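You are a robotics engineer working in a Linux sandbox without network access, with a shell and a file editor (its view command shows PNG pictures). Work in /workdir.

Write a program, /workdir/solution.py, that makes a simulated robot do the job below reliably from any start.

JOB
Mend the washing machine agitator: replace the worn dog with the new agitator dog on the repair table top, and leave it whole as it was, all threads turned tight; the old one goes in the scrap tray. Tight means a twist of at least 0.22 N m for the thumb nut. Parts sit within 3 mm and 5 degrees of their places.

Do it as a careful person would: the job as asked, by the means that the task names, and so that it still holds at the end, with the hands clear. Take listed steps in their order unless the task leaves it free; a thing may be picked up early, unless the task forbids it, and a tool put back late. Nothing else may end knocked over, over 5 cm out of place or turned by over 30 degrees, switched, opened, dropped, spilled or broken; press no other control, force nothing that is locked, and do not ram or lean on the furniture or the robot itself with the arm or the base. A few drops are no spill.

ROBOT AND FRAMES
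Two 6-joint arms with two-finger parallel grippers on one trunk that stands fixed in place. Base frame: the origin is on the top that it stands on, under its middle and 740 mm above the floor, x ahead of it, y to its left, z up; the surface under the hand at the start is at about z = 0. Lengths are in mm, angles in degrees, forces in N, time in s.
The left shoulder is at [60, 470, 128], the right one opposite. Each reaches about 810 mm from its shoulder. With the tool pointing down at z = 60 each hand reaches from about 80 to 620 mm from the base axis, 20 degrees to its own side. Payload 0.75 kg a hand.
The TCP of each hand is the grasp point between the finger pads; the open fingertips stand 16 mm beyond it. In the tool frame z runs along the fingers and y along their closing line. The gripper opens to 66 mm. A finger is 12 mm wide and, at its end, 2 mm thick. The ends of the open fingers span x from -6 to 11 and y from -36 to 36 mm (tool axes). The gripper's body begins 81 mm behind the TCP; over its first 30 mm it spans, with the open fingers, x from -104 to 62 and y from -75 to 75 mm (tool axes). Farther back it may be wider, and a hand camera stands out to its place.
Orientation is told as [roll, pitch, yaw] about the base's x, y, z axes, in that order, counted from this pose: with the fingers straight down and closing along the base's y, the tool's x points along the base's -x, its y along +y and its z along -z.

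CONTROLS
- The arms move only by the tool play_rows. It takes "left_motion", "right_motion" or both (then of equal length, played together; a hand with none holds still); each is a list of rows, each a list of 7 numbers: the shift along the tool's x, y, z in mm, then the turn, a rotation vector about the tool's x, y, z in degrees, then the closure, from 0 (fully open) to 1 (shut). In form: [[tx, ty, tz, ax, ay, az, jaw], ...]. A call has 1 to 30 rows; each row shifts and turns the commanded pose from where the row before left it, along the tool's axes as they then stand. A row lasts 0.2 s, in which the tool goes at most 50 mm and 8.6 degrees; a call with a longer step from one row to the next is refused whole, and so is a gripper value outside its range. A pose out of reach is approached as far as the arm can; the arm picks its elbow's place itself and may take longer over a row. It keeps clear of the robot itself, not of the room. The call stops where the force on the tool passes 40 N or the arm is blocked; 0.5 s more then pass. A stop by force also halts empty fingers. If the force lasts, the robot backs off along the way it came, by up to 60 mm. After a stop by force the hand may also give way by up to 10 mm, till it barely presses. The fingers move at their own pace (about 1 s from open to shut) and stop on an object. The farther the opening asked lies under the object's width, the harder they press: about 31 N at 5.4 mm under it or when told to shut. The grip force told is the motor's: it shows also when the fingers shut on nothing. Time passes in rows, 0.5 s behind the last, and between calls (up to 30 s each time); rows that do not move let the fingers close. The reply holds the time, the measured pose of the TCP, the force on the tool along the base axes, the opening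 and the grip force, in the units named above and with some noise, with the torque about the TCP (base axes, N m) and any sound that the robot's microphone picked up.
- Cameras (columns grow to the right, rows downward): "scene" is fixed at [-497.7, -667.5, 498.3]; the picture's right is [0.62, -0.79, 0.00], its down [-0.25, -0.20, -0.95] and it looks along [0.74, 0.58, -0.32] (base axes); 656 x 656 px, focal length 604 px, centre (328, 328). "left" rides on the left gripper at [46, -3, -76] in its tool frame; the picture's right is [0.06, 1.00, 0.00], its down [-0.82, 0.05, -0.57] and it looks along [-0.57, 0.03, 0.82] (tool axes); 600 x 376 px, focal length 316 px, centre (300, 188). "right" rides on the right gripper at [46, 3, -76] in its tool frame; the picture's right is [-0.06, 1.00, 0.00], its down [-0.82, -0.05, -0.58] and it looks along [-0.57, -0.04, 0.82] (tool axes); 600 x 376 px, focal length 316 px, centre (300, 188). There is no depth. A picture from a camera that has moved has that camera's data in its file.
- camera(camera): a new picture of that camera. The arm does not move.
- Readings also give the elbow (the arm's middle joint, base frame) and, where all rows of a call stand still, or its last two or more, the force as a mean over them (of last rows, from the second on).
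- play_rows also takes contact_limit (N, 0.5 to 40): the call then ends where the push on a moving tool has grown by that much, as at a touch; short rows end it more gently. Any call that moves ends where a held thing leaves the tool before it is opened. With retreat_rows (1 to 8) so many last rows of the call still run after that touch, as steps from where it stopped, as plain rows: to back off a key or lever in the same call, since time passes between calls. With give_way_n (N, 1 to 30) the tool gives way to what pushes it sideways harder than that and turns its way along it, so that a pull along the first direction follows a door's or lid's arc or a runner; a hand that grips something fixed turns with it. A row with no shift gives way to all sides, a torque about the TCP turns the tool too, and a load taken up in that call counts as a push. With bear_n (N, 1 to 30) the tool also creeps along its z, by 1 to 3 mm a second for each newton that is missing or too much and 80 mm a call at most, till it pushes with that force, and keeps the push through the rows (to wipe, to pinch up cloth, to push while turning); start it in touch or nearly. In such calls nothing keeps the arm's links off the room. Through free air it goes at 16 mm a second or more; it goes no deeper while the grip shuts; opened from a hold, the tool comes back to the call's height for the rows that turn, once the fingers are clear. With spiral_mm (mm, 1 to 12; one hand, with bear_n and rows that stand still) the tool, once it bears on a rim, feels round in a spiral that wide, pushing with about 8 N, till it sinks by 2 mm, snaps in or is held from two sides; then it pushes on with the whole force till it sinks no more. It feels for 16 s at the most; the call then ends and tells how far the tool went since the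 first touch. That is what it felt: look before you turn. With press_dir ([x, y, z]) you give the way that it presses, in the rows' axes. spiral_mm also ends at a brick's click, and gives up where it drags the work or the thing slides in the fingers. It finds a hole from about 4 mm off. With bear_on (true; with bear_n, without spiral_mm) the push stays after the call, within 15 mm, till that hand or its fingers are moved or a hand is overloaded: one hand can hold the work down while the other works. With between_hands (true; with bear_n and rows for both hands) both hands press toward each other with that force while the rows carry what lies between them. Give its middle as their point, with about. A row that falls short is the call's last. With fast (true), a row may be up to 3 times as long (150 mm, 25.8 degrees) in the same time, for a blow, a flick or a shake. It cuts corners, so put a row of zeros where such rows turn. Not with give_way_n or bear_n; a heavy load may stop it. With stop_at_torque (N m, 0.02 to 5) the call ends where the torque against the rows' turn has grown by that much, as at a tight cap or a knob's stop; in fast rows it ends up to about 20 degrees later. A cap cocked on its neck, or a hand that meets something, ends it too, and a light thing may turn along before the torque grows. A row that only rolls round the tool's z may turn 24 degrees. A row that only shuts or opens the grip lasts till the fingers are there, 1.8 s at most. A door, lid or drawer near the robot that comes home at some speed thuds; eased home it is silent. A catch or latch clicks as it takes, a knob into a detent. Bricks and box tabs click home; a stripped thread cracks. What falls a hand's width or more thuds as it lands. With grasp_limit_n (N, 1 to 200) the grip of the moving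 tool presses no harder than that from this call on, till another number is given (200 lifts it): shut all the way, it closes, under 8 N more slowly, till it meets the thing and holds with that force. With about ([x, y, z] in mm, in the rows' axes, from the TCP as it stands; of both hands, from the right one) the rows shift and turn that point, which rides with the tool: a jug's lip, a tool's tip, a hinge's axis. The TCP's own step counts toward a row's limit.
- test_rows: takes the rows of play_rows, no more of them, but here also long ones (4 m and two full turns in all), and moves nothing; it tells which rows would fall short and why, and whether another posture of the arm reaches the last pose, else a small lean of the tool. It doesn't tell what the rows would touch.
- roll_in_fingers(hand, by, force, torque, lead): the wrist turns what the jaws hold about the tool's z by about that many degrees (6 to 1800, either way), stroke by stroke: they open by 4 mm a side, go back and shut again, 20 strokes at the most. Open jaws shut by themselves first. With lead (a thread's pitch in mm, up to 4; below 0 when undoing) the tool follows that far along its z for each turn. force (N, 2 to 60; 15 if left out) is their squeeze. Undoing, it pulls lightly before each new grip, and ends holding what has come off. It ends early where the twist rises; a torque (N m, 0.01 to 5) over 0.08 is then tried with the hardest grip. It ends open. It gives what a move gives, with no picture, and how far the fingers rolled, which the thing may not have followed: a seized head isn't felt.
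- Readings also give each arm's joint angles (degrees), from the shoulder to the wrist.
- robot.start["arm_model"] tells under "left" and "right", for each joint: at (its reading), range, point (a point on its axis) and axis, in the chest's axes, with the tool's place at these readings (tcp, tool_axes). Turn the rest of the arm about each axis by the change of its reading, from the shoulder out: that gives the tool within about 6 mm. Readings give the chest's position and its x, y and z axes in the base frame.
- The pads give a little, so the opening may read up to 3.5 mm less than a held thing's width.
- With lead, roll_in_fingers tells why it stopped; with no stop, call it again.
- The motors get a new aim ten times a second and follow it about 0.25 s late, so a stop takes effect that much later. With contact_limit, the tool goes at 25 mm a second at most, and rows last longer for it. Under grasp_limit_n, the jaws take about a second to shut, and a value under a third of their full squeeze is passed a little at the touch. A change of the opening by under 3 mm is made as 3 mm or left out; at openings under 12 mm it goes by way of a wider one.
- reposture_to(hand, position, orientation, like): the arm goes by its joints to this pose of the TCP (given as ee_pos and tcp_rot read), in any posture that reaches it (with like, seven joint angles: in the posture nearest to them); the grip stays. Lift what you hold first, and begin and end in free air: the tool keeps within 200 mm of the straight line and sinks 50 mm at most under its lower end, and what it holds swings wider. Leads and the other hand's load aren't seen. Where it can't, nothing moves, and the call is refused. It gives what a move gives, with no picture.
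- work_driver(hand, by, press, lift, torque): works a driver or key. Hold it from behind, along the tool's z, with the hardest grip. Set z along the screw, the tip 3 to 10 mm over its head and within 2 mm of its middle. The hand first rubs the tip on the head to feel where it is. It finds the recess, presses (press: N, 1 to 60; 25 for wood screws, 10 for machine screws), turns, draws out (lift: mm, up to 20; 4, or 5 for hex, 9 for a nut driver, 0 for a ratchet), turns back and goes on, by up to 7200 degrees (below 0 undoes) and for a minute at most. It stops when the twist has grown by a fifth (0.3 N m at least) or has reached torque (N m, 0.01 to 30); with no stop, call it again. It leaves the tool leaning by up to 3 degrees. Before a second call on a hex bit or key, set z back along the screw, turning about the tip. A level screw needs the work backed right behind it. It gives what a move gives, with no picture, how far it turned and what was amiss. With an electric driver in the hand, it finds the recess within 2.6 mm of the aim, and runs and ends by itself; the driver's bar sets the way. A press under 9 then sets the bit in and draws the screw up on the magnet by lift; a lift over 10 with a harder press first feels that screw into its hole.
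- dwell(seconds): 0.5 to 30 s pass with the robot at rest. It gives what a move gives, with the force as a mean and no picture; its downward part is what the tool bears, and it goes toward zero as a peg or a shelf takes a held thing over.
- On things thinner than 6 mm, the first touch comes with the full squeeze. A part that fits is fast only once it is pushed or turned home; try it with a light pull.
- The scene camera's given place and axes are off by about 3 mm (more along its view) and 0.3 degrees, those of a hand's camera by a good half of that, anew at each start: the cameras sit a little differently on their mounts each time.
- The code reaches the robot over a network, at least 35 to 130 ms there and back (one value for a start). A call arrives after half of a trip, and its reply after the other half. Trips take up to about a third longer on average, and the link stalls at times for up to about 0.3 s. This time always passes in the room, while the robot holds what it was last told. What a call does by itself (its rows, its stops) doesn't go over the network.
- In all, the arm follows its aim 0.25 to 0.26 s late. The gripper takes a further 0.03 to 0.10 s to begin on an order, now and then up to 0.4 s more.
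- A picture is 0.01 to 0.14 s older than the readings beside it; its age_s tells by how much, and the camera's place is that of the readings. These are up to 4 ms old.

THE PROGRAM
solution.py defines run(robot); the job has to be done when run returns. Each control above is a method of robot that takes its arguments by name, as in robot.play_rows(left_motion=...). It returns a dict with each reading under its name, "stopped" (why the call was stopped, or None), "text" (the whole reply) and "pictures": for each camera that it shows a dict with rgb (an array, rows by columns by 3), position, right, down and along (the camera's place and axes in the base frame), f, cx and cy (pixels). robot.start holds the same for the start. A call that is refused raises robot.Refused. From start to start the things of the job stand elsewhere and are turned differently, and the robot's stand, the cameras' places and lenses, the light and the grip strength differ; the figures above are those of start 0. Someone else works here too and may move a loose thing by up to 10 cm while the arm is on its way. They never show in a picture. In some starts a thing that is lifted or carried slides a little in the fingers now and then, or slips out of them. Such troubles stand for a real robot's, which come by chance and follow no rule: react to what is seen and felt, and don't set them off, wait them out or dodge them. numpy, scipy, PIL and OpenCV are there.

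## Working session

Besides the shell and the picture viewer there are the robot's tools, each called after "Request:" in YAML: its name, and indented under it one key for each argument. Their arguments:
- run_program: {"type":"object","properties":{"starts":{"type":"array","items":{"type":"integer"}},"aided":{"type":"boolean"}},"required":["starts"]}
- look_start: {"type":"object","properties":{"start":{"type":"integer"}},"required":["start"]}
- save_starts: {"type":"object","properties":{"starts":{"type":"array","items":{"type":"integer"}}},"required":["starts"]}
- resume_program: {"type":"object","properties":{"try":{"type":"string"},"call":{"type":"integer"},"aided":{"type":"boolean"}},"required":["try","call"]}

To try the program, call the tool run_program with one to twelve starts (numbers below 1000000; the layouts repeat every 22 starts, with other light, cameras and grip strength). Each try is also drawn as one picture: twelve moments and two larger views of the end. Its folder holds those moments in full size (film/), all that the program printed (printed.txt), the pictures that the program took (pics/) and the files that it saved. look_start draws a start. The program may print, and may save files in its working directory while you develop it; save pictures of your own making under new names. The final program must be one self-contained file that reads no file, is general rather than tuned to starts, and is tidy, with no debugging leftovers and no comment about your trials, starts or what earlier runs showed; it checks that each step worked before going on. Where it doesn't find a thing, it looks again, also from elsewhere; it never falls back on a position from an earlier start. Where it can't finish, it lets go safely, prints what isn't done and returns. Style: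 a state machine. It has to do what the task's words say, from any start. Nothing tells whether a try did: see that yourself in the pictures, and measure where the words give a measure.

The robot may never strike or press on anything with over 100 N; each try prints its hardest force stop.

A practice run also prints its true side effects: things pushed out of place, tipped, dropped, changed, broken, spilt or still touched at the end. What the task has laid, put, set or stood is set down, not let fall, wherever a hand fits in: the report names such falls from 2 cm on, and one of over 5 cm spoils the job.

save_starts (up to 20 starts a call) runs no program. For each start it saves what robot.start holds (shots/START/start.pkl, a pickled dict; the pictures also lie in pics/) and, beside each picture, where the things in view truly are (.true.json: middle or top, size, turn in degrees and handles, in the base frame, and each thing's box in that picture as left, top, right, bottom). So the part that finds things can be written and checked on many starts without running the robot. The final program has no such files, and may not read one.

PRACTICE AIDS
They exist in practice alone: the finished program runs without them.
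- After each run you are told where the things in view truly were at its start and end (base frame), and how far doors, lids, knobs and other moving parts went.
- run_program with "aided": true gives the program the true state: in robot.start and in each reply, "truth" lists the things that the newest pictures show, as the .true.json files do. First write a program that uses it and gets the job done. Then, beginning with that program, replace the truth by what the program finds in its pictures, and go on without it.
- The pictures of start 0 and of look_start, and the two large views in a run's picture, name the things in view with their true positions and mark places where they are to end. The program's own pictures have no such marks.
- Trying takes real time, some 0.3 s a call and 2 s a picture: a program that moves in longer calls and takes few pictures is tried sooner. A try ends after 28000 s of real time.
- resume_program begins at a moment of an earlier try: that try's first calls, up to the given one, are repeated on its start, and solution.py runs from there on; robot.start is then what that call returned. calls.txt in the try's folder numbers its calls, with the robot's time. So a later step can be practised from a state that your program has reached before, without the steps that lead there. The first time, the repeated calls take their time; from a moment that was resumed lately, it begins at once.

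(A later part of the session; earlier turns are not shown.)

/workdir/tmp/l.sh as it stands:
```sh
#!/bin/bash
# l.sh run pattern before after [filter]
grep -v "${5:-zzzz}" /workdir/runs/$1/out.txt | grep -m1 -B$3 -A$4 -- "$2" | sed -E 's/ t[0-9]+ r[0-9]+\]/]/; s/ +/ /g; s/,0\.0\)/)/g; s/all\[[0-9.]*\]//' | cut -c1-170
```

Request:
run_program:
  starts: [2,15,19,20,9,6,7,3,12,16,1,4]
  aided: true

```text
start 2: the program ran to its end; ended at 1158 s after 523 calls; force stops 0; side effects: none; picture: runs/036_start2/film.png
truly, at the start (base frame, mm): agitator base middle [86.0, -255.0, 105.0], turned -90.0 degrees; thrust ring middle [86.0, -255.0, 57.0], turned -90.0 degrees; agitator dog middle [237.0, -472.0, 11.0], turned 92.0 degrees; auger sleeve middle [86.0, -255.0, 108.0], turned -90.0 degrees; retainer plate middle [86.0, -255.0, 166.0], turned -90.0 degrees; softener cup middle [86.0, -255.0, 198.0], turned -90.0 degrees; scrap top [129.0, 3.0, 4.0], turned -93.0 degrees; leaflet middle [395.0, -541.0, 133.0], turned -80.0 degrees; washer parts box middle [480.0, 320.0, 40.0], turned -78.0 degrees
truly, at the end (base frame, mm): agitator base middle [183.0, -259.0, 105.0], turned -91.0 degrees; thrust ring middle [184.0, -259.0, 58.0], turned -91.0 degrees; dog carrier middle [183.0, -259.0, 113.0], turned -91.0 degrees; agitator dog middle [183.0, -231.0, 123.0], turned 89.0 degrees; agitator dog middle [237.0, -472.0, 11.0], turned 92.0 degrees; auger sleeve middle [492.0, -198.0, 52.0], turned 29.0 degrees; retainer plate middle [291.0, -47.0, 10.0], turned -91.0 degrees; thumb nut middle [197.0, -593.0, 9.0], turned -101.0 degrees; softener cup middle [443.0, -43.0, 37.0], turned 150.0 degrees; worn dog middle [155.0, -259.0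, 123.0], turned 179.0 degrees; scrap top [129.0, 3.0, 4.0], turned -93.0 degrees; leaflet middle [395.0, -541.0, 133.0], turned -80.0 degrees; washer parts box middle [480.0, 320.0, 40.0], turned -78.0 degrees
While trying to take off the sleeve: the sleeve is not where it was.
While trying to take off the sleeve: no hand can bring the sleeve to its place.
While trying to take off the sleeve: the sleeve is not where it was.
While trying to take off the sleeve: the sleeve cannot be found.
While trying to take off the sleeve: the sleeve cannot be found.
While trying to take off the sleeve: the sleeve cannot be found.
Not done: take off the sleeve; put the worn dog in the scrap tray; set in the new dog; put on the sleeve; put on the retainer; screw the nut tight; press on the cup; slide the agitator back.

start 15: the program ran to its end; ended at 1695 s after 1180 calls; force stops 1, the hardest at 44 N; side effects: none; picture: runs/036_start15/film.png
truly, at the start (base frame, mm): agitator base middle [216.0, -103.0, 105.0], turned -117.0 degrees; thrust ring middle [216.0, -103.0, 57.0], turned -117.0 degrees; agitator dog middle [240.0, -401.0, 11.0], turned 45.0 degrees; auger sleeve middle [216.0, -103.0, 108.0], turned -117.0 degrees; retainer plate middle [216.0, -103.0, 166.0], turned -117.0 degrees; softener cup middle [216.0, -103.0, 198.0], turned -117.0 degrees; scrap top [166.0, 227.0, 4.0], turned -113.0 degrees; leaflet middle [390.0, -488.0, 133.0], turned -95.0 degrees; washer parts box middle [530.0, 420.0, 40.0], turned -78.0 degrees; scrap tray middle [166.0, 227.0, 11.0], turned -113.0 degrees
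truly, at the end (base frame, mm): agitator base middle [214.0, -102.0, 105.0], turned -122.0 degrees; thrust ring middle [214.0, -101.0, 58.0], turned -122.0 degrees; agitator dog middle [190.0, -86.0, 123.0], turned 147.0 degrees; auger sleeve middle [214.0, -102.0, 108.0], turned -122.0 degrees; retainer plate middle [215.0, -102.0, 166.0], turned -122.0 degrees; softener cup middle [214.0, -102.0, 198.0], turned -133.0 degrees; worn dog middle [167.0, 225.0, 15.0], turned -83.0 degrees; scrap top [166.0, 227.0, 4.0], turned -113.0 degrees; leaflet middle [390.0, -488.0, 133.0], turned -95.0 degrees; washer parts box middle [530.0, 420.0, 40.0], turned -78.0 degrees; scrap tray middle [166.0, 227.0, 11.0], turned -113.0 degrees
While trying to take off the cup: the cup was tipped by the hook.
While trying to put the worn dog in the scrap tray: the worn dog is not where it was.
While trying to set in the new dog: the new dog has left the fingers.
While trying to set in the new dog: the right arm was stopped: out of reach.
While trying to set in the new dog: the right arm was stopped: out of reach.
While trying to set in the new dog: the right arm was stopped: stopped in row 3 (right hand): the force on the tool passed its limit at 44 N (the readings are from after the stop); the commanded pose is now the measured one.
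While trying to screw the nut tight: the nut is not on its seat.
The agitator is mended.

start 19: the program ran to its end; ended at 459 s after 264 calls; force stops 0; side effects: ag nut is still touched; picture: runs/036_start19/film.png
truly, at the start (base frame, mm): agitator base middle [194.0, -45.0, 105.0], turned -94.0 degrees; thrust ring middle [194.0, -45.0, 57.0], turned -94.0 degrees; agitator dog middle [209.0, -341.0, 11.0], turned 10.0 degrees; auger sleeve middle [194.0, -45.0, 108.0], turned -94.0 degrees; retainer plate middle [194.0, -45.0, 166.0], turned -94.0 degrees; softener cup middle [194.0, -45.0, 198.0], turned -94.0 degrees; scrap top [154.0, 279.0, 4.0], turned -119.0 degrees; leaflet middle [482.0, -334.0, 133.0], turned -102.0 degrees; washer parts box middle [530.0, 420.0, 40.0], turned -78.0 degrees; scrap tray middle [154.0, 279.0, 11.0], turned -119.0 degrees
truly, at the end (base frame, mm): agitator base middle [230.0, -127.0, 105.0], turned -93.0 degrees; thrust ring middle [230.0, -127.0, 58.0], turned -93.0 degrees; agitator dog middle [209.0, -341.0, 11.0], turned 10.0 degrees; auger sleeve middle [230.0, -127.0, 108.0], turned -93.0 degrees; retainer plate middle [230.0, -127.0, 166.0], turned -93.0 degrees; thumb nut middle [260.0, -472.0, 346.0], turned -103.0 degrees; softener cup middle [408.0, -18.0, 37.0], turned 146.0 degrees; scrap top [154.0, 279.0, 4.0], turned -119.0 degrees; leaflet middle [482.0, -334.0, 133.0], turned -102.0 degrees; scrap tray middle [154.0, 279.0, 11.0], turned -119.0 degrees; washer parts box middle [530.0, 420.0, 40.0], turned -78.0 degrees
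While trying to unscrew the nut: the nut has left the fingers.
While trying to unscrew the nut: the right arm was stopped: out of reach.
While trying to unscrew the nut: no hand can bring the nut to its place.
While trying to unscrew the nut: no hand can bring the nut to its place.
While trying to unscrew the nut: no hand can bring the nut to its place.
While trying to unscrew the nut: no hand can bring the nut to its place.
Not done: unscrew the nut; take off the retainer; take off the sleeve; put the worn dog in the scrap tray; set in the new dog; put on the sleeve; put on the retainer; screw the nut tight; press on the cup; slide the agitator back.

start 20: the program ran to its end; ended at 594 s after 362 calls; force stops 0; side effects: ag worn is still touched; picture: runs/036_start20/film.png
truly, at the start (base frame, mm): agitator base middle [152.0, 211.0, 105.0], turned -109.0 degrees; thrust ring middle [152.0, 211.0, 57.0], turned -109.0 degrees; agitator dog middle [279.0, -5.0, 11.0], turned -3.0 degrees; auger sleeve middle [152.0, 211.0, 108.0], turned -109.0 degrees; retainer plate middle [152.0, 211.0, 166.0], turned -109.0 degrees; softener cup middle [152.0, 211.0, 198.0], turned -109.0 degrees; scrap top [264.0, 472.0, 4.0], turned -110.0 degrees; scrap tray middle [264.0, 472.0, 11.0], turned -110.0 degrees; leaflet middle [446.0, 10.0, 133.0], turned -80.0 degrees
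truly, at the end (base frame, mm): agitator base middle [192.0, 242.0, 105.0], turned -110.0 degrees; thrust ring middle [191.0, 242.0, 58.0], turned -110.0 degrees; dog carrier middle [191.0, 242.0, 113.0], turned -110.0 degrees; agitator dog middle [182.0, 216.0, 123.0], turned -110.0 degrees; agitator dog middle [217.0, 233.0, 123.0], turned -20.0 degrees; agitator dog middle [201.0, 269.0, 123.0], turned 70.0 degrees; agitator dog middle [279.0, -5.0, 11.0], turned -3.0 degrees; auger sleeve middle [414.0, 343.0, 48.0], turned -49.0 degrees; retainer plate middle [468.0, 515.0, 10.0], turned -110.0 degrees; thumb nut middle [371.0, 593.0, 9.0], turned 70.0 degrees; softener cup middle [517.0, 413.0, 37.0], turned 11.0 degrees; worn dog middle [263.0, 468.0, 351.0], turned 88.0 degrees; scrap top [264.0, 472.0, 4.0], turned -110.0 degrees; scrap tray middle [264.0, 472.0, 11.0], turned -110.0 degrees
While trying to put the worn dog in the scrap tray: the worn dog has left the fingers.
While trying to put the worn dog in the scrap tray: no hand can bring the worn dog to its place.
While trying to put the worn dog in the scrap tray: no hand can bring the worn dog to its place.
While trying to put the worn dog in the scrap tray: no hand can bring the worn dog to its place.
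While trying to put the worn dog in the scrap tray: no hand can bring the worn dog to its place.
While trying to put the worn dog in the scrap tray: no hand can bring the worn dog to its place.
Not done: put the worn dog in the scrap tray; set in the new dog; put on the sleeve; put on the retainer; screw the nut tight; press on the cup; slide the agitator back.

start 9: the program ran to its end; ended at 1293 s after 872 calls; force stops 0; side effects: none; picture: runs/036_start9/film.png
truly, at the start (base frame, mm): agitator base middle [197.0, -115.0, 105.0], turned -95.0 degrees; thrust ring middle [197.0, -115.0, 57.0], turned -95.0 degrees; agitator dog middle [200.0, -362.0, 11.0], turned -146.0 degrees; auger sleeve middle [197.0, -115.0, 108.0], turned -95.0 degrees; retainer plate middle [197.0, -115.0, 166.0], turned -95.0 degrees; softener cup middle [197.0, -115.0, 198.0], turned -95.0 degrees; scrap top [212.0, 225.0, 4.0], turned -107.0 degrees; leaflet middle [443.0, -407.0, 133.0], turned -87.0 degrees; washer parts box middle [530.0, 420.0, 40.0], turned -78.0 degrees; scrap tray middle [212.0, 225.0, 11.0], turned -107.0 degrees
truly, at the end (base frame, mm): agitator base middle [196.0, -115.0, 105.0], turned -94.0 degrees; thrust ring middle [196.0, -114.0, 57.0], turned -94.0 degrees; auger sleeve middle [196.0, -115.0, 108.0], turned -95.0 degrees; retainer plate middle [196.0, -115.0, 166.0], turned -95.0 degrees; softener cup middle [196.0, -115.0, 198.0], turned -73.0 degrees; worn dog middle [211.0, 224.0, 15.0], turned -46.0 degrees; scrap top [212.0, 225.0, 4.0], turned -107.0 degrees; leaflet middle [443.0, -407.0, 133.0], turned -87.0 degrees; scrap tray middle [212.0, 225.0, 11.0], turned -107.0 degrees
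While trying to take off the cup: the cup has left the fingers.
While trying to unscrew the nut: the nut has left the fingers.
While trying to put the worn dog in the scrap tray: the right arm cannot reach far enough.
The agitator is mended.

start 6: the program ran to its end; ended at 705 s after 452 calls; force stops 0; side effects: ag dog3 is still touched; picture: runs/036_start6/film.png
truly, at the start (base frame, mm): agitator base middle [249.0, 17.0, 105.0], turned -87.0 degrees; thrust ring middle [249.0, 17.0, 57.0], turned -87.0 degrees; agitator dog middle [158.0, -273.0, 11.0], turned 50.0 degrees; auger sleeve middle [249.0, 17.0, 108.0], turned -87.0 degrees; retainer plate middle [249.0, 17.0, 166.0], turned -87.0 degrees; softener cup middle [249.0, 17.0, 198.0], turned -87.0 degrees; scrap top [371.0, 261.0, 4.0], turned -129.0 degrees; leaflet middle [409.0, -355.0, 133.0], turned -90.0 degrees; scrap tray middle [371.0, 261.0, 11.0], turned -129.0 degrees
truly, at the end (base frame, mm): agitator base middle [226.0, 69.0, 105.0], turned -86.0 degrees; thrust ring middle [226.0, 69.0, 58.0], turned -86.0 degrees; dog carrier middle [226.0, 69.0, 113.0], turned -86.0 degrees; agitator dog middle [228.0, 42.0, 123.0], turned -86.0 degrees; agitator dog middle [254.0, 71.0, 123.0], turned 4.0 degrees; agitator dog middle [225.0, 97.0, 123.0], turned 94.0 degrees; agitator dog middle [254.0, -473.0, 350.0], turned 90.0 degrees; auger sleeve middle [287.0, 449.0, 48.0], turned 73.0 degrees; retainer plate middle [187.0, 300.0, 10.0], turned -86.0 degrees; thumb nut middle [462.0, 403.0, 9.0], turned 32.0 degrees; worn dog middle [377.0, 258.0, 15.0], turned 141.0 degrees; scrap top [371.0, 261.0, 4.0], turned -129.0 degrees; leaflet middle [409.0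, -355.0, 133.0], turned -90.0 degrees; washer parts box middle [530.0, 520.0, 40.0], turned -78.0 degrees; scrap tray middle [371.0, 261.0, 11.0], turned -129.0 degrees
While trying to take off the sleeve: the sleeve has left the fingers.
While trying to set in the new dog: the new dog has left the fingers.
While trying to set in the new dog: the right arm was stopped: out of reach.
While trying to set in the new dog: no hand can bring the new dog to its place.
While trying to set in the new dog: no hand can bring the new dog to its place.
While trying to set in the new dog: no hand can bring the new dog to its place.
While trying to set in the new dog: no hand can bring the new dog to its place.
Not done: set in the new dog; put on the sleeve; put on the retainer; screw the nut tight; press on the cup; slide the agitator back.

start 7: the program ran to its end; ended at 1868 s after 1331 calls; force stops 1, the hardest at 40 N; side effects: none; picture: runs/036_start7/film.png
truly, at the start (base frame, mm): agitator base middle [203.0, 244.0, 105.0], turned -55.0 degrees; thrust ring middle [203.0, 244.0, 57.0], turned -55.0 degrees; agitator dog middle [212.0, -98.0, 11.0], turned 154.0 degrees; auger sleeve middle [203.0, 244.0, 108.0], turned -55.0 degrees; retainer plate middle [203.0, 244.0, 166.0], turned -55.0 degrees; softener cup middle [203.0, 244.0, 198.0], turned -55.0 degrees; scrap top [270.0, 486.0, 4.0], turned -80.0 degrees; scrap tray middle [270.0, 486.0, 11.0], turned -80.0 degrees; leaflet middle [429.0, -154.0, 133.0], turned -98.0 degrees
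truly, at the end (base frame, mm): agitator base middle [201.0, 248.0, 105.0], turned -54.0 degrees; thrust ring middle [201.0, 247.0, 58.0], turned -54.0 degrees; dog carrier middle [201.0, 248.0, 113.0], turned -56.0 degrees; agitator dog middle [217.0, 225.0, 123.0], turned -56.0 degrees; agitator dog middle [224.0, 264.0, 123.0], turned 34.0 degrees; agitator dog middle [185.0, 271.0, 123.0], turned 124.0 degrees; agitator dog middle [212.0, -98.0, 11.0], turned 154.0 degrees; auger sleeve middle [438.0, 303.0, 48.0], turned -55.0 degrees; retainer plate middle [437.0, 503.0, 10.0], turned 6.0 degrees; thumb nut middle [512.0, 603.0, 9.0], turned 172.0 degrees; softener cup middle [445.0, 180.0, 37.0], turned -173.0 degrees; worn dog middle [398.0, 583.0, 8.0], turned -58.0 degrees; scrap top [270.0, 486.0, 4.0], turned -80.0 degrees; scrap tray middle [270.0, 486.0, 11.0], turned -80.0 degrees
While trying to take off the cup: the cup was tipped by the hook.
While trying to put the worn dog in the scrap tray: the worn dog has left the fingers.
While trying to put the worn dog in the scrap tray: the left arm was stopped: stopped in row 4 (left hand): the force on the tool passed its limit at 40 N (the readings are from after the stop); the commanded pose is now the measured one.
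While trying to put the worn dog in the scrap tray: the worn dog does not stand up.
While trying to put the worn dog in the scrap tray: the worn dog does not stand up.
While trying to put the worn dog in the scrap tray: the worn dog does not stand up.
While trying to put the worn dog in the scrap tray: the worn dog does not stand up.
Not done: put the worn dog in the scrap tray; set in the new dog; put on the sleeve; put on the retainer; screw the nut tight; press on the cup; slide the agitator back.

start 3: the program ran to its end; ended at 781 s after 486 calls; force stops 0; side effects: ag dog3 is still touched; picture: runs/036_start3/film.png
truly, at the start (base frame, mm): agitator base middle [103.0, 222.0, 105.0], turned -113.0 degrees; thrust ring middle [103.0, 222.0, 57.0], turned -113.0 degrees; agitator dog middle [271.0, -76.0, 11.0], turned -169.0 degrees; auger sleeve middle [103.0, 222.0, 108.0], turned -113.0 degrees; retainer plate middle [103.0, 222.0, 166.0], turned -113.0 degrees; softener cup middle [103.0, 222.0, 198.0], turned -113.0 degrees; scrap top [260.0, 537.0, 4.0], turned -111.0 degrees; leaflet middle [420.0, -197.0, 133.0], turned -97.0 degrees; scrap tray middle [260.0, 537.0, 11.0], turned -111.0 degrees
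truly, at the end (base frame, mm): agitator base middle [201.0, 184.0, 105.0], turned -114.0 degrees; thrust ring middle [201.0, 184.0, 58.0], turned -114.0 degrees; agitator dog middle [255.0, -472.0, 346.0], turned 90.0 degrees; auger sleeve middle [417.0, 293.0, 48.0], turned -53.0 degrees; retainer plate middle [420.0, 493.0, 10.0], turned -53.0 degrees; thumb nut middle [242.0, 370.0, 9.0], turned 2.0 degrees; softener cup middle [522.0, 590.0, 37.0], turned 70.0 degrees; worn dog middle [257.0, 537.0, 15.0], turned -170.0 degrees; scrap top [260.0, 537.0, 4.0], turned -111.0 degrees; scrap tray middle [260.0, 537.0, 11.0], turned -111.0 degrees; leaflet middle [420.0, -197.0, 133.0], turned -97.0 degrees
While trying to unscrew the nut: the nut has left the fingers.
While trying to set in the new dog: the new dog has left the fingers.
While trying to set in the new dog: the right arm was stopped: out of reach.
While trying to set in the new dog: no hand can bring the new dog to its place.
While trying to set in the new dog: no hand can bring the new dog to its place.
While trying to set in the new dog: no hand can bring the new dog to its place.
While trying to set in the new dog: no hand can bring the new dog to its place.
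Not done: set in the new dog; put on the sleeve; put on the retainer; screw the nut tight; press on the cup; slide the agitator back.

start 12: the program ran to its end; ended at 1319 s after 925 calls; force stops 0; side effects: none; picture: runs/036_start12/film.png
truly, at the start (base frame, mm): agitator base middle [195.0, 7.0, 105.0], turned -106.0 degrees; thrust ring middle [195.0, 7.0, 57.0], turned -106.0 degrees; agitator dog middle [235.0, -280.0, 11.0], turned 149.0 degrees; auger sleeve middle [195.0, 7.0, 108.0], turned -106.0 degrees; retainer plate middle [195.0, 7.0, 166.0], turned -106.0 degrees; softener cup middle [195.0, 7.0, 198.0], turned -106.0 degrees; scrap top [313.0, 289.0, 4.0], turned -83.0 degrees; scrap tray middle [313.0, 289.0, 11.0], turned -83.0 degrees; leaflet middle [448.0, -371.0, 133.0], turned -91.0 degrees
truly, at the end (base frame, mm): agitator base middle [192.0, 5.0, 105.0], turned -107.0 degrees; thrust ring middle [192.0, 5.0, 58.0], turned -107.0 degrees; auger sleeve middle [192.0, 4.0, 108.0], turned -98.0 degrees; retainer plate middle [193.0, 4.0, 166.0], turned -106.0 degrees; softener cup middle [192.0, 5.0, 198.0], turned -96.0 degrees; leaflet middle [445.0, -372.0, 133.0], turned -91.0 degrees; scrap tray middle [314.0, 289.0, 11.0], turned -83.0 degrees
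While trying to take off the cup: the cup was tipped by the hook.
While trying to take off the sleeve: the sleeve has left the fingers.
The agitator is mended.

start 16: the program ran to its end; ended at 1610 s after 762 calls; force stops 0; side effects: none; picture: runs/036_start16/film.png
truly, at the start (base frame, mm): agitator base middle [150.0, 235.0, 105.0], turned -68.0 degrees; thrust ring middle [150.0, 235.0, 57.0], turned -68.0 degrees; agitator dog middle [176.0, -31.0, 11.0], turned 168.0 degrees; auger sleeve middle [150.0, 235.0, 108.0], turned -68.0 degrees; retainer plate middle [150.0, 235.0, 166.0], turned -68.0 degrees; softener cup middle [150.0, 235.0, 198.0], turned -68.0 degrees; scrap top [288.0, 500.0, 4.0], turned -128.0 degrees; scrap tray middle [288.0, 500.0, 11.0], turned -128.0 degrees; leaflet middle [392.0, -224.0, 133.0], turned -75.0 degrees
truly, at the end (base frame, mm): agitator base middle [207.0, 216.0, 105.0], turned -68.0 degrees; thrust ring middle [207.0, 217.0, 58.0], turned -68.0 degrees; dog carrier middle [207.0, 216.0, 113.0], turned -68.0 degrees; agitator dog middle [217.0, 190.0, 123.0], turned -68.0 degrees; agitator dog middle [233.0, 226.0, 123.0], turned 22.0 degrees; agitator dog middle [196.0, 242.0, 123.0], turned 112.0 degrees; agitator dog middle [181.0, 205.0, 123.0], turned -157.0 degrees; auger sleeve middle [424.0, 333.0, 52.0], turned -45.0 degrees; retainer plate middle [497.0, 517.0, 10.0], turned 52.0 degrees; thumb nut middle [197.0, 600.0, 9.0], turned 104.0 degrees; softener cup middle [490.0, 190.0, 37.0], turned -69.0 degrees; worn dog middle [285.0, 498.0, 15.0], turned 172.0 degrees; scrap top [288.0, 500.0, 4.0], turned -128.0 degrees; scrap tray middle [288.0, 500.0, 11.0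], turned -128.0 degrees; leaflet middle [392.0, -224.0, 133.0], turned -75.0 degrees
While trying to take off the sleeve: the sleeve is not where it was.
While trying to take off the sleeve: there is no clear way for the left arm.
While trying to take off the sleeve: the sleeve cannot be found.
While trying to put on the sleeve: the sleeve is not where it was.
While trying to put on the sleeve: the sleeve cannot be found.
While trying to put on the sleeve: there is no clear way for the left arm.
While trying to put on the sleeve: the sleeve cannot be found.
While trying to put on the sleeve: the sleeve is not where it was.
While trying to put on the sleeve: the sleeve is not where it was.
Not done: put on the sleeve; put on the retainer; screw the nut tight; press on the cup; slide the agitator back.

start 1: the program ran to its end; ended at 1312 s after 903 calls; force stops 0; side effects: none; picture: runs/036_start1/film.png
truly, at the start (base frame, mm): agitator base middle [142.0, 231.0, 105.0], turned -90.0 degrees; thrust ring middle [142.0, 231.0, 57.0], turned -90.0 degrees; auger sleeve middle [142.0, 231.0, 108.0], turned -90.0 degrees; retainer plate middle [142.0, 231.0, 166.0], turned -90.0 degrees; softener cup middle [142.0, 231.0, 198.0], turned -90.0 degrees; scrap top [253.0, 484.0, 4.0], turned -64.0 degrees; scrap tray middle [253.0, 484.0, 11.0], turned -64.0 degrees; leaflet middle [411.0, -129.0, 133.0], turned -75.0 degrees
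truly, at the end (base frame, mm): agitator base middle [141.0, 231.0, 105.0], turned -88.0 degrees; thrust ring middle [141.0, 231.0, 57.0], turned -88.0 degrees; auger sleeve middle [141.0, 230.0, 108.0], turned -84.0 degrees; retainer plate middle [141.0, 231.0, 166.0], turned -88.0 degrees; softener cup middle [141.0, 231.0, 198.0], turned -87.0 degrees; worn dog middle [249.0, 482.0, 15.0], turned 177.0 degrees; scrap top [253.0, 484.0, 4.0], turned -64.0 degrees; scrap tray middle [253.0, 484.0, 11.0], turned -64.0 degrees
While trying to take off the cup: the cup has left the fingers.
While trying to unscrew the nut: the nut has left the fingers.
While trying to set in the new dog: the new dog has left the fingers.
The agitator is mended.

start 4: the program ran to its end; ended at 1448 s after 1105 calls; force stops 0; side effects: none; picture: runs/036_start4/film.png
truly, at the start (base frame, mm): agitator base middle [131.0, -230.0, 105.0], turned -128.0 degrees; thrust ring middle [131.0, -230.0, 57.0], turned -128.0 degrees; auger sleeve middle [131.0, -230.0, 108.0], turned -128.0 degrees; retainer plate middle [131.0, -230.0, 166.0], turned -128.0 degrees; softener cup middle [131.0, -230.0, 198.0], turned -128.0 degrees; scrap top [146.0, 127.0, 4.0], turned -123.0 degrees; leaflet middle [441.0, -528.0, 133.0], turned -92.0 degrees; washer parts box middle [530.0, 320.0, 40.0], turned -78.0 degrees
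truly, at the end (base frame, mm): agitator base middle [187.0, -221.0, 105.0], turned -127.0 degrees; thrust ring middle [186.0, -221.0, 58.0], turned -127.0 degrees; dog carrier middle [187.0, -221.0, 113.0], turned -129.0 degrees; agitator dog middle [170.0, -242.0, 123.0], turned -129.0 degrees; agitator dog middle [209.0, -238.0, 123.0], turned -39.0 degrees; agitator dog middle [205.0, -199.0, 123.0], turned 51.0 degrees; agitator dog middle [186.0, -47.0, 11.0], turned 120.0 degrees; auger sleeve middle [435.0, -202.0, 48.0], turned -130.0 degrees; retainer plate middle [230.0, -599.0, 10.0], turned -105.0 degrees; thumb nut middle [281.0, -351.0, 9.0], turned 168.0 degrees; softener cup middle [313.0, -72.0, 37.0], turned 170.0 degrees; worn dog middle [146.0, 126.0, 15.0], turned -152.0 degrees; scrap top [146.0, 127.0, 4.0], turned -123.0 degrees; leaflet middle [441.0, -528.0, 133.0], turned -92.0 degrees
While trying to take off the retainer: the retainer has left the fingers.
While trying to set in the new dog: the new dog has left the fingers.
While trying to set in the new dog: the agitator does not take the new dog.
While trying to set in the new dog: the agitator does not take the new dog.
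While trying to set in the new dog: the agitator does not take the new dog.
While trying to set in the new dog: the agitator does not take the new dog.
While trying to set in the new dog: no hand can bring the new dog to its place.
Not done: set in the new dog; put on the sleeve; put on the retainer; screw the nut tight; press on the cup; slide the agitator back.
```

```bash
cd /workdir; for s in 19 6 3 15; do echo == $s; tmp/l.sh 036_start$s ">> .*reach" 5 0 "settle\|grip"; done; echo == 20;  tmp/l.sh 036_start20 "no hand can" 12 0 "settle\|grip"; echo; tmp/l.sh 036_start15 "worn dog is not where" 5 0 "settle\|grip"; tmp/l.sh 036_start15 "nut is not on its" 8 0 ; echo == 9; tmp/l.sh 036_start9 "cannot reach far" 5 0
```

```text
== 19
[245] pull 10.0 -> True F -3.0 (240.8,-308.2,26.8|19.9,49.7)
[248] behold nut change [ 0.56 0.49 -0.37 -0.38 -1.46 -0.02] hold [7.87 0.49 3. ] (233.7,-309.8,56.5|-100.1,1.9) T(231,-310,33|-89,180) #51 e0.75 c0.34 
[248] set_down right (260.5,-457.8,17.0|-120.0,90.0)
[249] fly right (263.1,-454.3,59.3|59.7,38.5) -> miss [-0.4 0.57 -1.76] q [ -32. -18. 155. 46. 57. -123.]
[250] behold nut change [ 0.1 0. 0.09 -0.18 -0.01 -0.01] hold [7.97 0.5 3.09] (260.0,-457.2,50.1|-119.5,89.9) T(265,-448,25|-30,92) #52 e0.73 c0.42 
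[256] >> right hand out of reach, approached as far as the arm can: row 1 (row 1: the arm would meet the robot's body; short by 3.0 mm and 0.0 degrees)
== 6
[439] pull 25.0 -> True F -3.6 (119.3,-215.4,23.8|-175.6,47.6)
[442] behold new dog change [ 0.42 0.58 -1.12 0.1 -2.83 -0.43] hold [-7.2 0.4 2.01] (113.7,-216.2,56.9|94.8,0.6) T(116,-215,35|-85,180) #79 e0.78 c0.35 
[442] set_down right (214.5,-395.5,9.0|138.4,90.0)
[444] fly right (216.8,-398.7,50.4|119.6,42.8) -> miss [ 1.68 0.84 -0.27] q [ 64. -6. 148. -36. 70. -34.]
[445] behold new dog change [-0.18 0.11 0.09 -0.2 0.92 -0.35] hold [-7.38 0.51 2.1 ] (216.1,-394.6,43.5|-161.0,89.1) T(223,-402,37|-150,89) #80 e0.82 c0.45 
[446] >> right hand out of reach, approached as far as the arm can: row 1 (row 1: the arm would meet the robot's body; short by 8.0 mm and 0.0 degrees)
== 3
[474] pull 25.0 -> True F -2.4 (183.2,-47.2,25.6|-151.9,49.1)
[477] behold new dog change [ 1.18 0.39 1.01 0.17 -0.8 -1.25] hold [-4.76 0.6 5.79] (176.6,-53.1,54.0|119.2,1.0) T(181,-54,34|-61,180) #86 e0.70 c0.37 
[477] set_down right (214.5,-395.5,9.0|138.4,90.0)
[478] fly right (214.9,-395.1,51.5|118.9,40.8) -> miss [-1.12 -0.56 2.19] q [ 66. -9. 149. -37. 69. -34.]
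[479] behold new dog change [-0.11 -0.14 -0.37 0.25 0.61 0.35] hold [-4.87 0.46 5.42] (213.3,-395.7,46.4|-131.2,89.5) T(223,-407,40|-150,90) #87 e0.81 c0.60 
[480] >> right hand out of reach, approached as far as the arm can: row 1 (row 1: the arm would meet the robot's body; short by 6.0 mm and 0.0 degrees)
== 15
[672] pull 25.0 -> True F -3.9 (231.7,-350.3,22.1|58.6,41.4)
[675] behold new dog change [-0.07 0.76 -0.14 -0.53 -2.76 -0.32] hold [13.72 0.86 24.92] (216.1,-373.4,41.1|-121.6,88.0) T(225,-363,34|0,90) #113 e0.58 c0.38 
[675] set_down right (265.0,-450.0,0.0|120.0)
[677] fly right (259.2,-441.4,61.5|-60.6,50.2) -> miss [-4.78 -2.61 2.29] q [ 51. -6. 149. -45. 71. 140.]
[678] behold new dog change [ 0.15 0.1 -0.25 -0.1 -0.75 0. ] hold [13.87 0.96 24.67] (259.2,-452.6,37.2|119.5,1.9) T(259,-449,36|118,2) #114 e0.79 c0.15 
[681] >> right hand out of reach, approached as far as the arm can: row 1 (row 1: the arm would meet the robot's body; short by 5.0 mm and 0.0 degrees)
== 20
[338] sight worn dog (572.0,680.0,0.0|111.4) 18.0 1.0 -> False (286.2,612.4,0.0|111.4) #68 e0.26 c0.10 all[0.19, 0.19, 0.24, 0.24, 0.2, 0.23, 0.18, 0.21, 0.25, 0.21, 0.15
[339] fly left (244.2,613.2,144.7|-120.0,15.0) -> miss [-0.05 -0.91 -1.54] q [ 30. -31. 137. 10. 60. 153.]
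[340] sight worn dog (252.0,632.0,0.0|111.4) 18.0 1.0 -> True (247.6,631.2,22.4|174.3,3.2) T(254,626,0|-5,180) #69 e0.91 c-0.06 all[0.48, 0.73, 0.51, 0.42, 0.54, 0.54, 0.
[340] stand_up worn dog
[340] approach worn dog 
[342] fly left (247.6,638.2,53.8|-95.6,49.6) -> miss [-0.81 -2.02 1.17] q [ 55. 20. 113. -17. 92. 161.]
[343] sight worn dog (247.6,631.2,22.4|174.3,3.2) 14.0 1.0 -> True (247.4,629.5,22.6|175.8,3.0) T(254,626,0|-5,180) #70 e0.71 c0.59 all[0.71, 0.54]
[350] lower (247.3,636.5,19.0|-94.2,49.1) 7.0 -> 2.5 at (247.4,636.9,21.6|-93.9,48.2) F 2.2
[351] sight worn dog (247.4,629.5,22.6|175.8,3.0) 14.0 0.0 -> True (247.5,627.7,23.0|177.4,1.1) T(254,626,0|-5,180) #71 e0.69 c0.67 all[0.65, 0.69]
[355] lift left
[357] pull 25.0 -> True F -4.0 (248.5,635.5,26.7|-92.5,48.2)
[360] behold worn dog change [ 0.77 -1.25 -0.77 0.25 -1.13 -0.15] hold [-5.94 -0.77 2.78] (247.3,629.2,59.0|177.6,1.0) T(254,627,36|-4,179) #72 e0.57 c0.48 
[360] !! While trying to put the worn dog in the scrap tray: no hand can bring the worn dog to its place.

[470] sight worn dog (219.8,91.8,0.2|-120.0) 14.0 1.0 -> True (220.7,91.1,0.0|-120.4) T(224,89,0|-120,0) #79 e0.78 c0.66 all[0.78, 0.46]
[470] approach worn dog 
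[472] fly right (260.0,-470.0,360.0|-0.0) -> miss [-0.18 0.26 -4.82] q [ -1. -24. 89. 1. 116. -3.]
[473] fly left (220.7,91.1,62.0|-30.4) -> miss [-2.27 -3.36 2.28] q [-67. 17. 100. -3. 62. -37.]
[474] sight worn dog (220.7,91.1,0.0|-120.4) 14.0 1.0 -> False (220.7,91.1,0.0|-120.4) T(136,110,0|-121,0) #80 e0.02 c-0.67 all[0.03, 0.02]
[474] !! While trying to put the worn dog in the scrap tray: the worn dog is not where it was.
[1041] >> stopped in row 17 (right hand): the torque grew by the amount asked; the commanded pose is now the measured one
[1041] turn_nut right 271.2 1.2 -> True j6 28 tq -0.34 F 2.8 (258.0,-102.6,201.0|31.3,0.2) seat 177.5
[1043] turn_nut right 20.0 4.0 -> False j6 45 tq 0.57 F 6.3 (258.1,-102.1,200.3|13.8,0.6) seat 177.4
[1043] tighten_nut right -> True j6 45 tq 0.57 F 6.3
[1043] release right
[1045] grip 48.0 -> 48.1 (257.9,-102.2,200.4|14.1,0.5)
[1047] sight agitator (259.8,-102.1,1.0|152.8) 14.0 1.0 -> True (261.3,-99.9,0.2|152.8) T(264,-100,0|-118,0) #163 e0.81 c0.62 
[1047] gauge nut -> 4.5 seat 176.0 T(264,-100,176|-87,0) #163 e0.46 c1.00 
[1047] !! While trying to screw the nut tight: the nut is not on its seat.
== 9
[446] fly right (219.8,89.6,63.0|59.9,0.6) -> miss [-4. 0.7 5.87] q [75. 55. 31. -1. 93. 18.]
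[447] behold worn dog change [-0.4 -0.19 -0.11 -0.38 -1.78 -0.26] hold [-0.66 0.04 27.91] (216.5,91.1,41.0|-119.6,2.3) T(214,89,39|-120,1) #78 e0.73 c0.39 
[457] lower (219.7,90.2,12.9|59.6,1.6) 3.0 -> 17.1 at (220.5,91.7,30.0|59.7,1.1) F 8.7
[457] release right
[459] grip 32.0 -> 32.2 (220.7,92.0,30.1|59.7,1.0)
[459] !! While trying to put the worn dog in the scrap tray: the right arm cannot reach far enough.
```

```bash
cd /workdir && grep -ho "q \[[^]]*\]" runs/033_*/out.txt runs/03[56]_*/out.txt | tr -d 'q[]' | awk '$3>=140{print int($3)}' | sort -n | uniq -c | tr '\n' ';'; echo; grep -h "meet the robot" runs/0[23]*/out.txt | wc -l;  tmp/l.sh 036_start7 "DROP worn" 0 150 "settle\|grip\|pull\|lift\|release\|approach\|fly\|locate" | head -46 | cut -c1-150; echo; tmp/l.sh 036_start4 "DROP new" 0 130 "settle\|grip\|pull\|lift\|release\|approach\|fly\|locate" | head -50 | cut -c1-150
```

```text
     12 140;      8 141;      9 142;     11 143;      4 144;      6 145;      4 146;      8 147;      9 148;      9 149;      6 150;      5 151;      1 155;      1 156;      1 157;      1 160;
20
[374] DROP worn dog (410.5,596.4,37.3|41.8,49.5)
[376] !! While trying to put the worn dog in the scrap tray: the worn dog has left the fingers.
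[376] recover 
[382] sight worn dog (425.8,609.7,0.0|41.8) 18.0 1.0 -> False (425.8,609.7,0.0|41.8) T(467,651,0|-138,90) #73 e0.39 c-0.28 all[0.28, 0.21, 0.3, 0.3, 0
[384] sight worn dog (468.0,648.0,0.0|41.8) 18.0 1.0 -> True (461.0,641.7,4.0|40.0,89.5) T(467,651,0|-138,90) #74 e0.86 c0.78 all[0.49, 0.47, 0.85, 0.
[384] stand_up worn dog
[387] sight worn dog (461.0,641.7,4.0|40.0,89.5) 14.0 1.0 -> True (462.4,642.2,4.5|42.3,89.9) T(467,651,0|-138,90) #75 e0.84 c0.92 all[0.84, 0.52]
[392] lower (476.0,654.2,22.3|42.3,0.7) 7.0 -> 1.7 at (475.3,653.7,24.1|42.4,0.7) F 2.9
[393] sight worn dog (462.4,642.2,4.5|42.3,89.9) 14.0 0.0 -> True (462.5,642.7,4.7|42.3,88.9) T(467,651,0|-138,90) #76 e0.89 c0.94 all[0.84, 0.89]
[401] behold worn dog change [-0.16 -0.46 0.23 -0.03 -0.41 -0.9 ] hold [17.42 -0.46 18.57] (463.6,642.7,39.9|43.5,89.1) T(467,652,35|-100,90) #77 e0.8
[401] set_down left (405.5,575.5,9.0|120.0,90.0)
[403] behold worn dog change [-0.07 0.02 0.24 -0.13 0.19 0.41] hold [17.35 -0.44 18.81] (404.8,576.0,43.7|119.3,89.9) T(397,586,40|-49,91) #78 e0.82 c
[414] lower (396.5,590.4,12.7|119.5,0.3) 3.0 -> 9.9 at (397.1,590.6,22.6|119.7,0.9) F 7.3
[418] sight worn dog (406.3,575.8,3.9|120.2,89.9) 14.0 1.0 -> True (406.4,574.6,3.9|118.4,88.5) T(398,586,0|-60,90) #79 e0.89 c0.75 all[0.89, 0.57]
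[420] sight worn dog (401.0,584.7,0.0|-0.0) 18.0 1.0 -> True (394.9,592.6,6.9|-57.4,90.0) T(398,586,0|-60,90) #80 e0.85 c0.89 all[0.52, 0.59, 0.53, 0.
[423] sight worn dog (394.9,592.6,6.9|-57.4,90.0) 14.0 1.0 -> True (395.9,593.5,7.5|119.4,89.5) T(398,586,0|-60,90) #81 e0.89 c0.83 all[0.66, 0.89]
[426] sight worn dog (395.9,593.5,7.5|119.4,89.5) 14.0 1.0 -> True (395.9,593.4,7.6|119.0,89.2) T(398,586,0|-60,90) #82 e0.81 c0.80 all[0.81, 0.63]
[432] lower (405.1,578.1,22.3|-61.0,3.0) 7.0 -> 1.2 at (405.2,579.1,23.5|-60.9,2.8) F 2.6
[433] sight worn dog (395.9,593.4,7.6|119.0,89.2) 14.0 0.0 -> True (396.0,593.6,7.6|118.8,88.8) T(398,586,0|-60,90) #83 e0.78 c0.86 all[0.78, 0.78]
[444] behold worn dog change [ 0.07 -0.54 1.36 -0.36 -0.31 0.03] hold [17.74 -0.36 16.41] (395.7,593.1,41.3|119.7,88.6) T(398,586,35|164,90) #84 e0.76
[444] set_down left (405.5,575.5,9.0|-60.0,90.0)
[446] behold worn dog change [ 0.23 -0.08 -0.23 -0.34 -1.26 -0.4 ] hold [17.97 -0.44 16.18] (405.8,575.3,45.2|-59.5,88.7) T(397,586,38|66,91) #85 e0.7
[456] lower (395.8,591.2,9.7|119.6,1.7) 3.0 -> 13.4 at (396.1,590.9,23.1|119.7,2.0) F 11.0
[460] sight worn dog (405.9,575.3,7.5|-59.9,89.9) 14.0 1.0 -> True (405.7,574.4,7.1|-60.4,88.6) T(397,586,0|120,90) #86 e0.91 c0.54 all[0.91, 0.72]
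[462] sight worn dog (400.1,584.3,0.0|-0.0) 18.0 1.0 -> True (412.7,588.2,7.2|-151.3,88.2) T(397,586,0|120,90) #87 e0.83 c0.68 all[0.39, 0.56, 0.83, 0
[465] sight worn dog (412.7,588.2,7.2|-151.3,88.2) 14.0 1.0 -> True (413.2,589.4,5.0|-150.7,87.9) T(397,586,0|120,90) #88 e0.65 c0.76 all[0.65, 0.57]
[471] lower (397.2,580.6,19.6|29.3,2.2) 7.0 -> 1.5 at (397.2,580.6,21.1|29.3,2.2) F 2.2
[472] sight worn dog (413.2,589.4,5.0|-150.7,87.9) 14.0 0.0 -> True (415.1,589.6,2.4|-152.0,88.1) T(397,586,0|120,90) #89 e0.63 c0.80 all[0.63, 0.63]
[481] behold worn dog change [-4.1 -1.5 7.99 -0.12 2.94 -0.29] hold [-20.09 -1.54 24.44] (420.0,591.2,30.0|-151.6,89.8) T(398,585,35|123,90) #90 e0.60
[481] set_down left (405.5,575.5,9.0|120.0,90.0)
[483] behold worn dog change [-0.19 -1.53 0.48 -0.09 -0.16 0.19] hold [-20.29 -3.07 24.91] (404.5,573.1,43.1|120.0,89.9) T(394,593,49|-163,88) #91 e0.
[495] lower (397.5,595.7,17.9|-60.1,2.8) 3.0 -> 0.3 at (396.8,595.6,18.2|-60.1,2.7) F 0.5
[499] sight worn dog (404.7,575.4,-5.7|120.0,89.9) 14.0 1.0 -> True (405.5,574.8,-12.8|120.1,89.6) T(394,595,0|31,90) #92 e0.62 c0.84 all[0.62, 0.41]
[501] sight worn dog (399.8,584.7,0.0|-0.0) 18.0 1.0 -> True (388.3,587.2,8.4|31.6,88.4) T(394,595,0|31,90) #93 e0.91 c0.69 all[0.73, 0.54, 0.9, 0.91,
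[504] sight worn dog (388.3,587.2,8.4|31.6,88.4) 14.0 1.0 -> True (388.2,587.8,5.3|30.7,89.9) T(394,595,0|31,90) #94 e0.86 c0.48 all[0.86, 0.73]
[507] >> stopped in row 4 (left hand): the force on the tool passed its limit at 40 N (the readings are from after the stop); the commanded pose is no
[507] !! While trying to put the worn dog in the scrap tray: the left arm was stopped: stopped in row 4 (left hand): the force on the tool passed its 
[507] recover 
[513] sight agitator (203.6,246.2,0.1|-145.0) 67.0 1.0 -> True (203.1,246.4,0.6|-145.5) T(201,248,0|-54,0) #95 e0.77 c0.56 
[513] stand_up agitator
[516] sight worn dog (398.1,593.6,0.0|-0.0) 18.0 1.0 -> True (407.1,599.3,8.0|-149.6,88.1) T(394,595,0|31,90) #96 e0.80 c0.74 all[0.61, 0.5, 0.78, 0.7
[516] stand_up worn dog
[519] sight worn dog (407.1,599.3,8.0|-149.6,88.1) 14.0 1.0 -> True (407.4,599.4,6.3|-149.7,87.7) T(394,595,0|31,90) #97 e0.86 c0.86 all[0.86, 0.58]
[526] lower (391.4,590.3,20.2|30.3,2.6) 7.0 -> -1.3 at (391.0,588.8,18.9|30.4,2.3) F 1.2
[527] sight worn dog (407.4,599.4,6.3|-149.7,87.7) 14.0 0.0 -> True (408.2,599.9,7.2|-149.3,86.8) T(394,595,0|31,90) #98 e0.84 c0.84 all[0.84, 0.84]
[536] behold worn dog change [ 0.1 -0.31 0.67 0.19 -0.65 -0.67] hold [-20.22 -0.26 14.43] (406.9,599.0,40.3|-149.3,87.4) T(393,595,33|32,91) #99 e0.79

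[423] DROP new dog (208.1,-415.5,40.3|-52.5,54.6)
[425] !! While trying to set in the new dog: the new dog has left the fingers.
[425] recover 
[431] sight new dog (222.7,-433.4,0.0|-52.5) 18.0 1.0 -> True (231.9,-458.2,-0.4|-28.4) T(224,-460,0|132,180) #80 e0.66 c0.52 all[0.52, 0.51, 0.56, 0.
[431] stand_up new dog
[431] STATE DOG_IN cpu 50 mem 402
[431] put_on new dog
[434] sight agitator (190.6,-221.8,-0.1|143.0) 14.0 1.0 -> True (190.8,-221.4,-0.6|143.2) T(187,-222,0|-127,0) #81 e0.75 c0.60 
[434] sight agitator (190.8,-221.4,-0.6|143.2) 6.0 -> True (190.9,-221.3,-0.9|143.3) T(187,-222,0|-127,0) #81 e0.74 c0.60 all[0.74, 0.74]
[436] sight agitator (190.9,-221.3,-0.9|143.3) 14.0 1.0 -> True (190.6,-221.6,-0.0|143.1) T(187,-222,0|-127,0) #82 e0.76 c0.69 
[440] sight new dog (231.9,-458.2,-0.4|-28.4) 14.0 1.0 -> True (232.3,-460.5,-0.4|-46.4) T(224,-460,0|132,180) #83 e0.69 c0.45 all[0.65, 0.63, 0.69, 0
[443] sight new dog (232.3,-460.5,-0.4|-46.4) 14.0 1.0 -> True (232.2,-460.1,-1.0|-47.8) T(224,-460,0|132,180) #84 e0.72 c0.63 all[0.72, 0.35, 0.66, 0
[449] lower (232.2,-460.1,26.0|132.2) 7.0 -> 1.3 at (231.3,-460.1,27.3|132.2,0.1) F 3.3
[450] sight new dog (232.2,-460.1,-1.0|-47.8) 14.0 0.0 -> True (232.4,-460.7,0.1|-47.8) T(224,-460,0|132,180) #85 e0.61 c0.56 all[0.6, 0.61]
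[461] behold new dog change [-0.25 0.94 2.64 0.17 0.5 0.07] hold [ 0.08 0.94 29.42] (230.1,-461.1,31.9|-48.1,0.8) T(222,-459,34|132,180) #86 e0.64 c0.
[461] insert right new dog 2.7
[464] behold new dog change [ 1.42 0.21 0.01 0.12 0.87 -0.19] hold [ 1.5 1.15 29.43] (167.7,-203.4,220.2|143.1,1.0) T(164,-205,221|-37,180) #87 e0.62 
[466] sight agitator (190.6,-221.6,-0.0|143.1) 14.0 1.0 -> True (190.7,-221.2,0.5|143.0) T(187,-222,0|-127,0) #88 e0.63 c0.33 
[467] behold new dog change [-0.1 -0.2 0.42 0.29 0.16 0.27] hold [ 1.39 0.95 29.85] (170.1,-206.0,120.3|142.7,0.6) T(166,-206,122|-37,179) #89 e0.59 c
[476] lower (168.5,-206.1,134.3|-36.8,1.6) 2.5 -> 12.5 at (169.2,-205.9,146.8|-36.7,1.9) F 9.6
[478] sight agitator (190.7,-221.2,0.5|143.0) 14.0 1.0 -> True (190.6,-221.6,0.4|143.0) T(187,-222,0|-127,0) #90 e0.62 c0.32 
[479] behold new dog change [-0.07 -0.1 0.15 0.24 0.1 0.16] hold [ 1.32 0.85 30. ] (171.7,-203.3,121.3|143.0,0.4) T(167,-205,123|-37,178) #91 e0.59 c0
[484] lower (167.3,-205.7,134.3|-36.7,1.8) 2.5 -> 12.2 at (167.2,-204.6,146.5|-36.5,1.8) F 13.3
[486] sight agitator (190.6,-221.6,0.4|143.0) 14.0 1.0 -> True (190.5,-221.3,0.1|143.1) T(187,-222,0|-127,0) #92 e0.58 c0.32 
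[487] behold new dog change [-0.13 0.02 -0.11 0.03 -0.72 0.34] hold [ 1.19 0.87 29.89] (167.6,-203.7,120.3|143.1,0.5) T(163,-204,122|-36,179) #93 e0.6
[494] lower (169.5,-207.1,134.0|-36.3,1.2) 2.5 -> 12.9 at (170.7,-206.6,146.9|-36.0,1.7) F 10.3
[496] sight agitator (190.5,-221.3,0.1|143.1) 14.0 1.0 -> True (190.7,-221.3,0.2|142.8) T(187,-222,0|-127,0) #94 e0.65 c0.35 
[497] behold new dog change [ 0.15 -0.05 0. 0.13 0.54 -0.16] hold [ 1.35 0.82 29.89] (171.2,-205.4,121.0|143.6,0.5) T(167,-207,122|-36,179) #95 e0.61 
[503] lower (169.4,-205.1,134.1|-36.7,1.7) 2.5 -> 12.5 at (170.9,-204.4,146.6|-36.7,2.2) F 8.6
[505] sight agitator (190.7,-221.3,0.2|142.8) 14.0 1.0 -> True (191.0,-221.7,-0.2|143.0) T(187,-222,0|-127,0) #96 e0.59 c0.35 
[506] behold new dog change [-0. -0.06 0.03 0.11 0.1 -0.03] hold [ 1.34 0.76 29.92] (172.3,-203.9,119.8|143.2,0.5) T(168,-205,121|-37,178) #97 e0.60 c
[514] lower (168.0,-207.7,133.7|-36.5,1.9) 2.5 -> 12.9 at (169.2,-207.3,146.6|-36.7,2.1) F 11.0
[516] sight agitator (191.0,-221.7,-0.2|143.0) 14.0 1.0 -> True (190.8,-221.4,0.0|143.2) T(187,-222,0|-127,0) #98 e0.62 c0.36 
[517] behold new dog change [-0.08 -0.1 0.27 0.13 0.22 0.11] hold [ 1.26 0.66 30.18] (169.7,-207.4,119.6|142.6,0.1) T(165,-208,121|-37,178) #99 e0.62 
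[525] lower (168.1,-204.5,134.2|-36.2,2.1) 2.5 -> 12.3 at (168.4,-203.0,146.5|-36.2,2.3) F 12.5
[527] sight agitator (190.8,-221.4,0.0|143.2) 14.0 1.0 -> True (190.4,-221.2,-0.1|141.5) T(187,-222,0|-127,0) #100 e0.52 c0.32 
[528] behold new dog change [ 0.09 0.04 -0.39 0.06 -0.48 0.18] hold [ 1.35 0.7 29.79] (168.6,-202.4,120.6|143.2,0.4) T(164,-203,122|-36,178) #101 e0.6
[536] lower (168.9,-207.5,133.7|-37.7,1.8) 2.5 -> 13.1 at (170.2,-207.3,146.7|-37.6,1.9) F 10.4
[538] sight agitator (190.4,-221.2,-0.1|141.5) 14.0 1.0 -> True (190.4,-221.4,0.1|144.0) T(187,-222,0|-127,0) #102 e0.59 c0.35 
[539] behold new dog change [-0.01 -0.09 0.11 0.15 0.17 -0.01] hold [ 1.34 0.6 29.9 ] (170.5,-206.6,119.9|141.5,0.2) T(166,-207,121|-38,179) #103 e0.6
[547] lower (166.1,-207.0,133.9|-35.2,2.0) 2.5 -> 12.8 at (167.1,-206.0,146.7|-34.9,2.2) F 8.2
[549] sight agitator (190.4,-221.4,0.1|144.0) 14.0 1.0 -> True (190.5,-221.3,-0.1|143.8) T(187,-222,0|-127,0) #104 e0.62 c0.34 
[550] behold new dog change [-0.08 -0.04 -0.01 0.17 -0.27 0.1 ] hold [ 1.27 0.56 29.9 ] (167.4,-205.7,120.8|144.4,0.6) T(163,-206,122|-35,178) #105 e0
[555] lower (170.0,-206.3,133.8|-35.3,2.0) 2.5 -> 13.0 at (170.7,-205.5,146.8|-35.4,2.3) F 10.3
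[557] sight agitator (190.5,-221.3,-0.1|143.8) 14.0 1.0 -> True (190.3,-221.3,-0.1|144.0) T(187,-222,0|-127,0) #106 e0.59 c0.31 
[558] behold new dog change [ 0.14 -0. -0.06 0.05 0.36 -0.18] hold [ 1.4 0.56 29.83] (169.7,-204.9,119.7|144.0,0.4) T(166,-206,121|-36,178) #107 e0.60
[564] lower (165.8,-205.2,133.6|-35.4,2.2) 2.5 -> 12.9 at (166.6,-203.7,146.5|-35.4,2.6) F 12.5
[566] sight agitator (190.3,-221.3,-0.1|144.0) 14.0 1.0 -> True (190.4,-221.4,-0.0|144.6) T(187,-222,0|-127,0) #108 e0.62 c0.29 
[567] behold new dog change [ 0. -0.06 -0.01 0.15 -0. 0.24] hold [ 1.4 0.5 29.82] (166.8,-202.8,119.4|143.9) T(163,-203,121|-35,178) #109 e0.61 c0.59 
[572] lower (170.0,-208.5,133.9|-34.5,2.4) 2.5 -> 12.7 at (170.6,-208.2,146.6|-34.4,2.5) F 9.7
```

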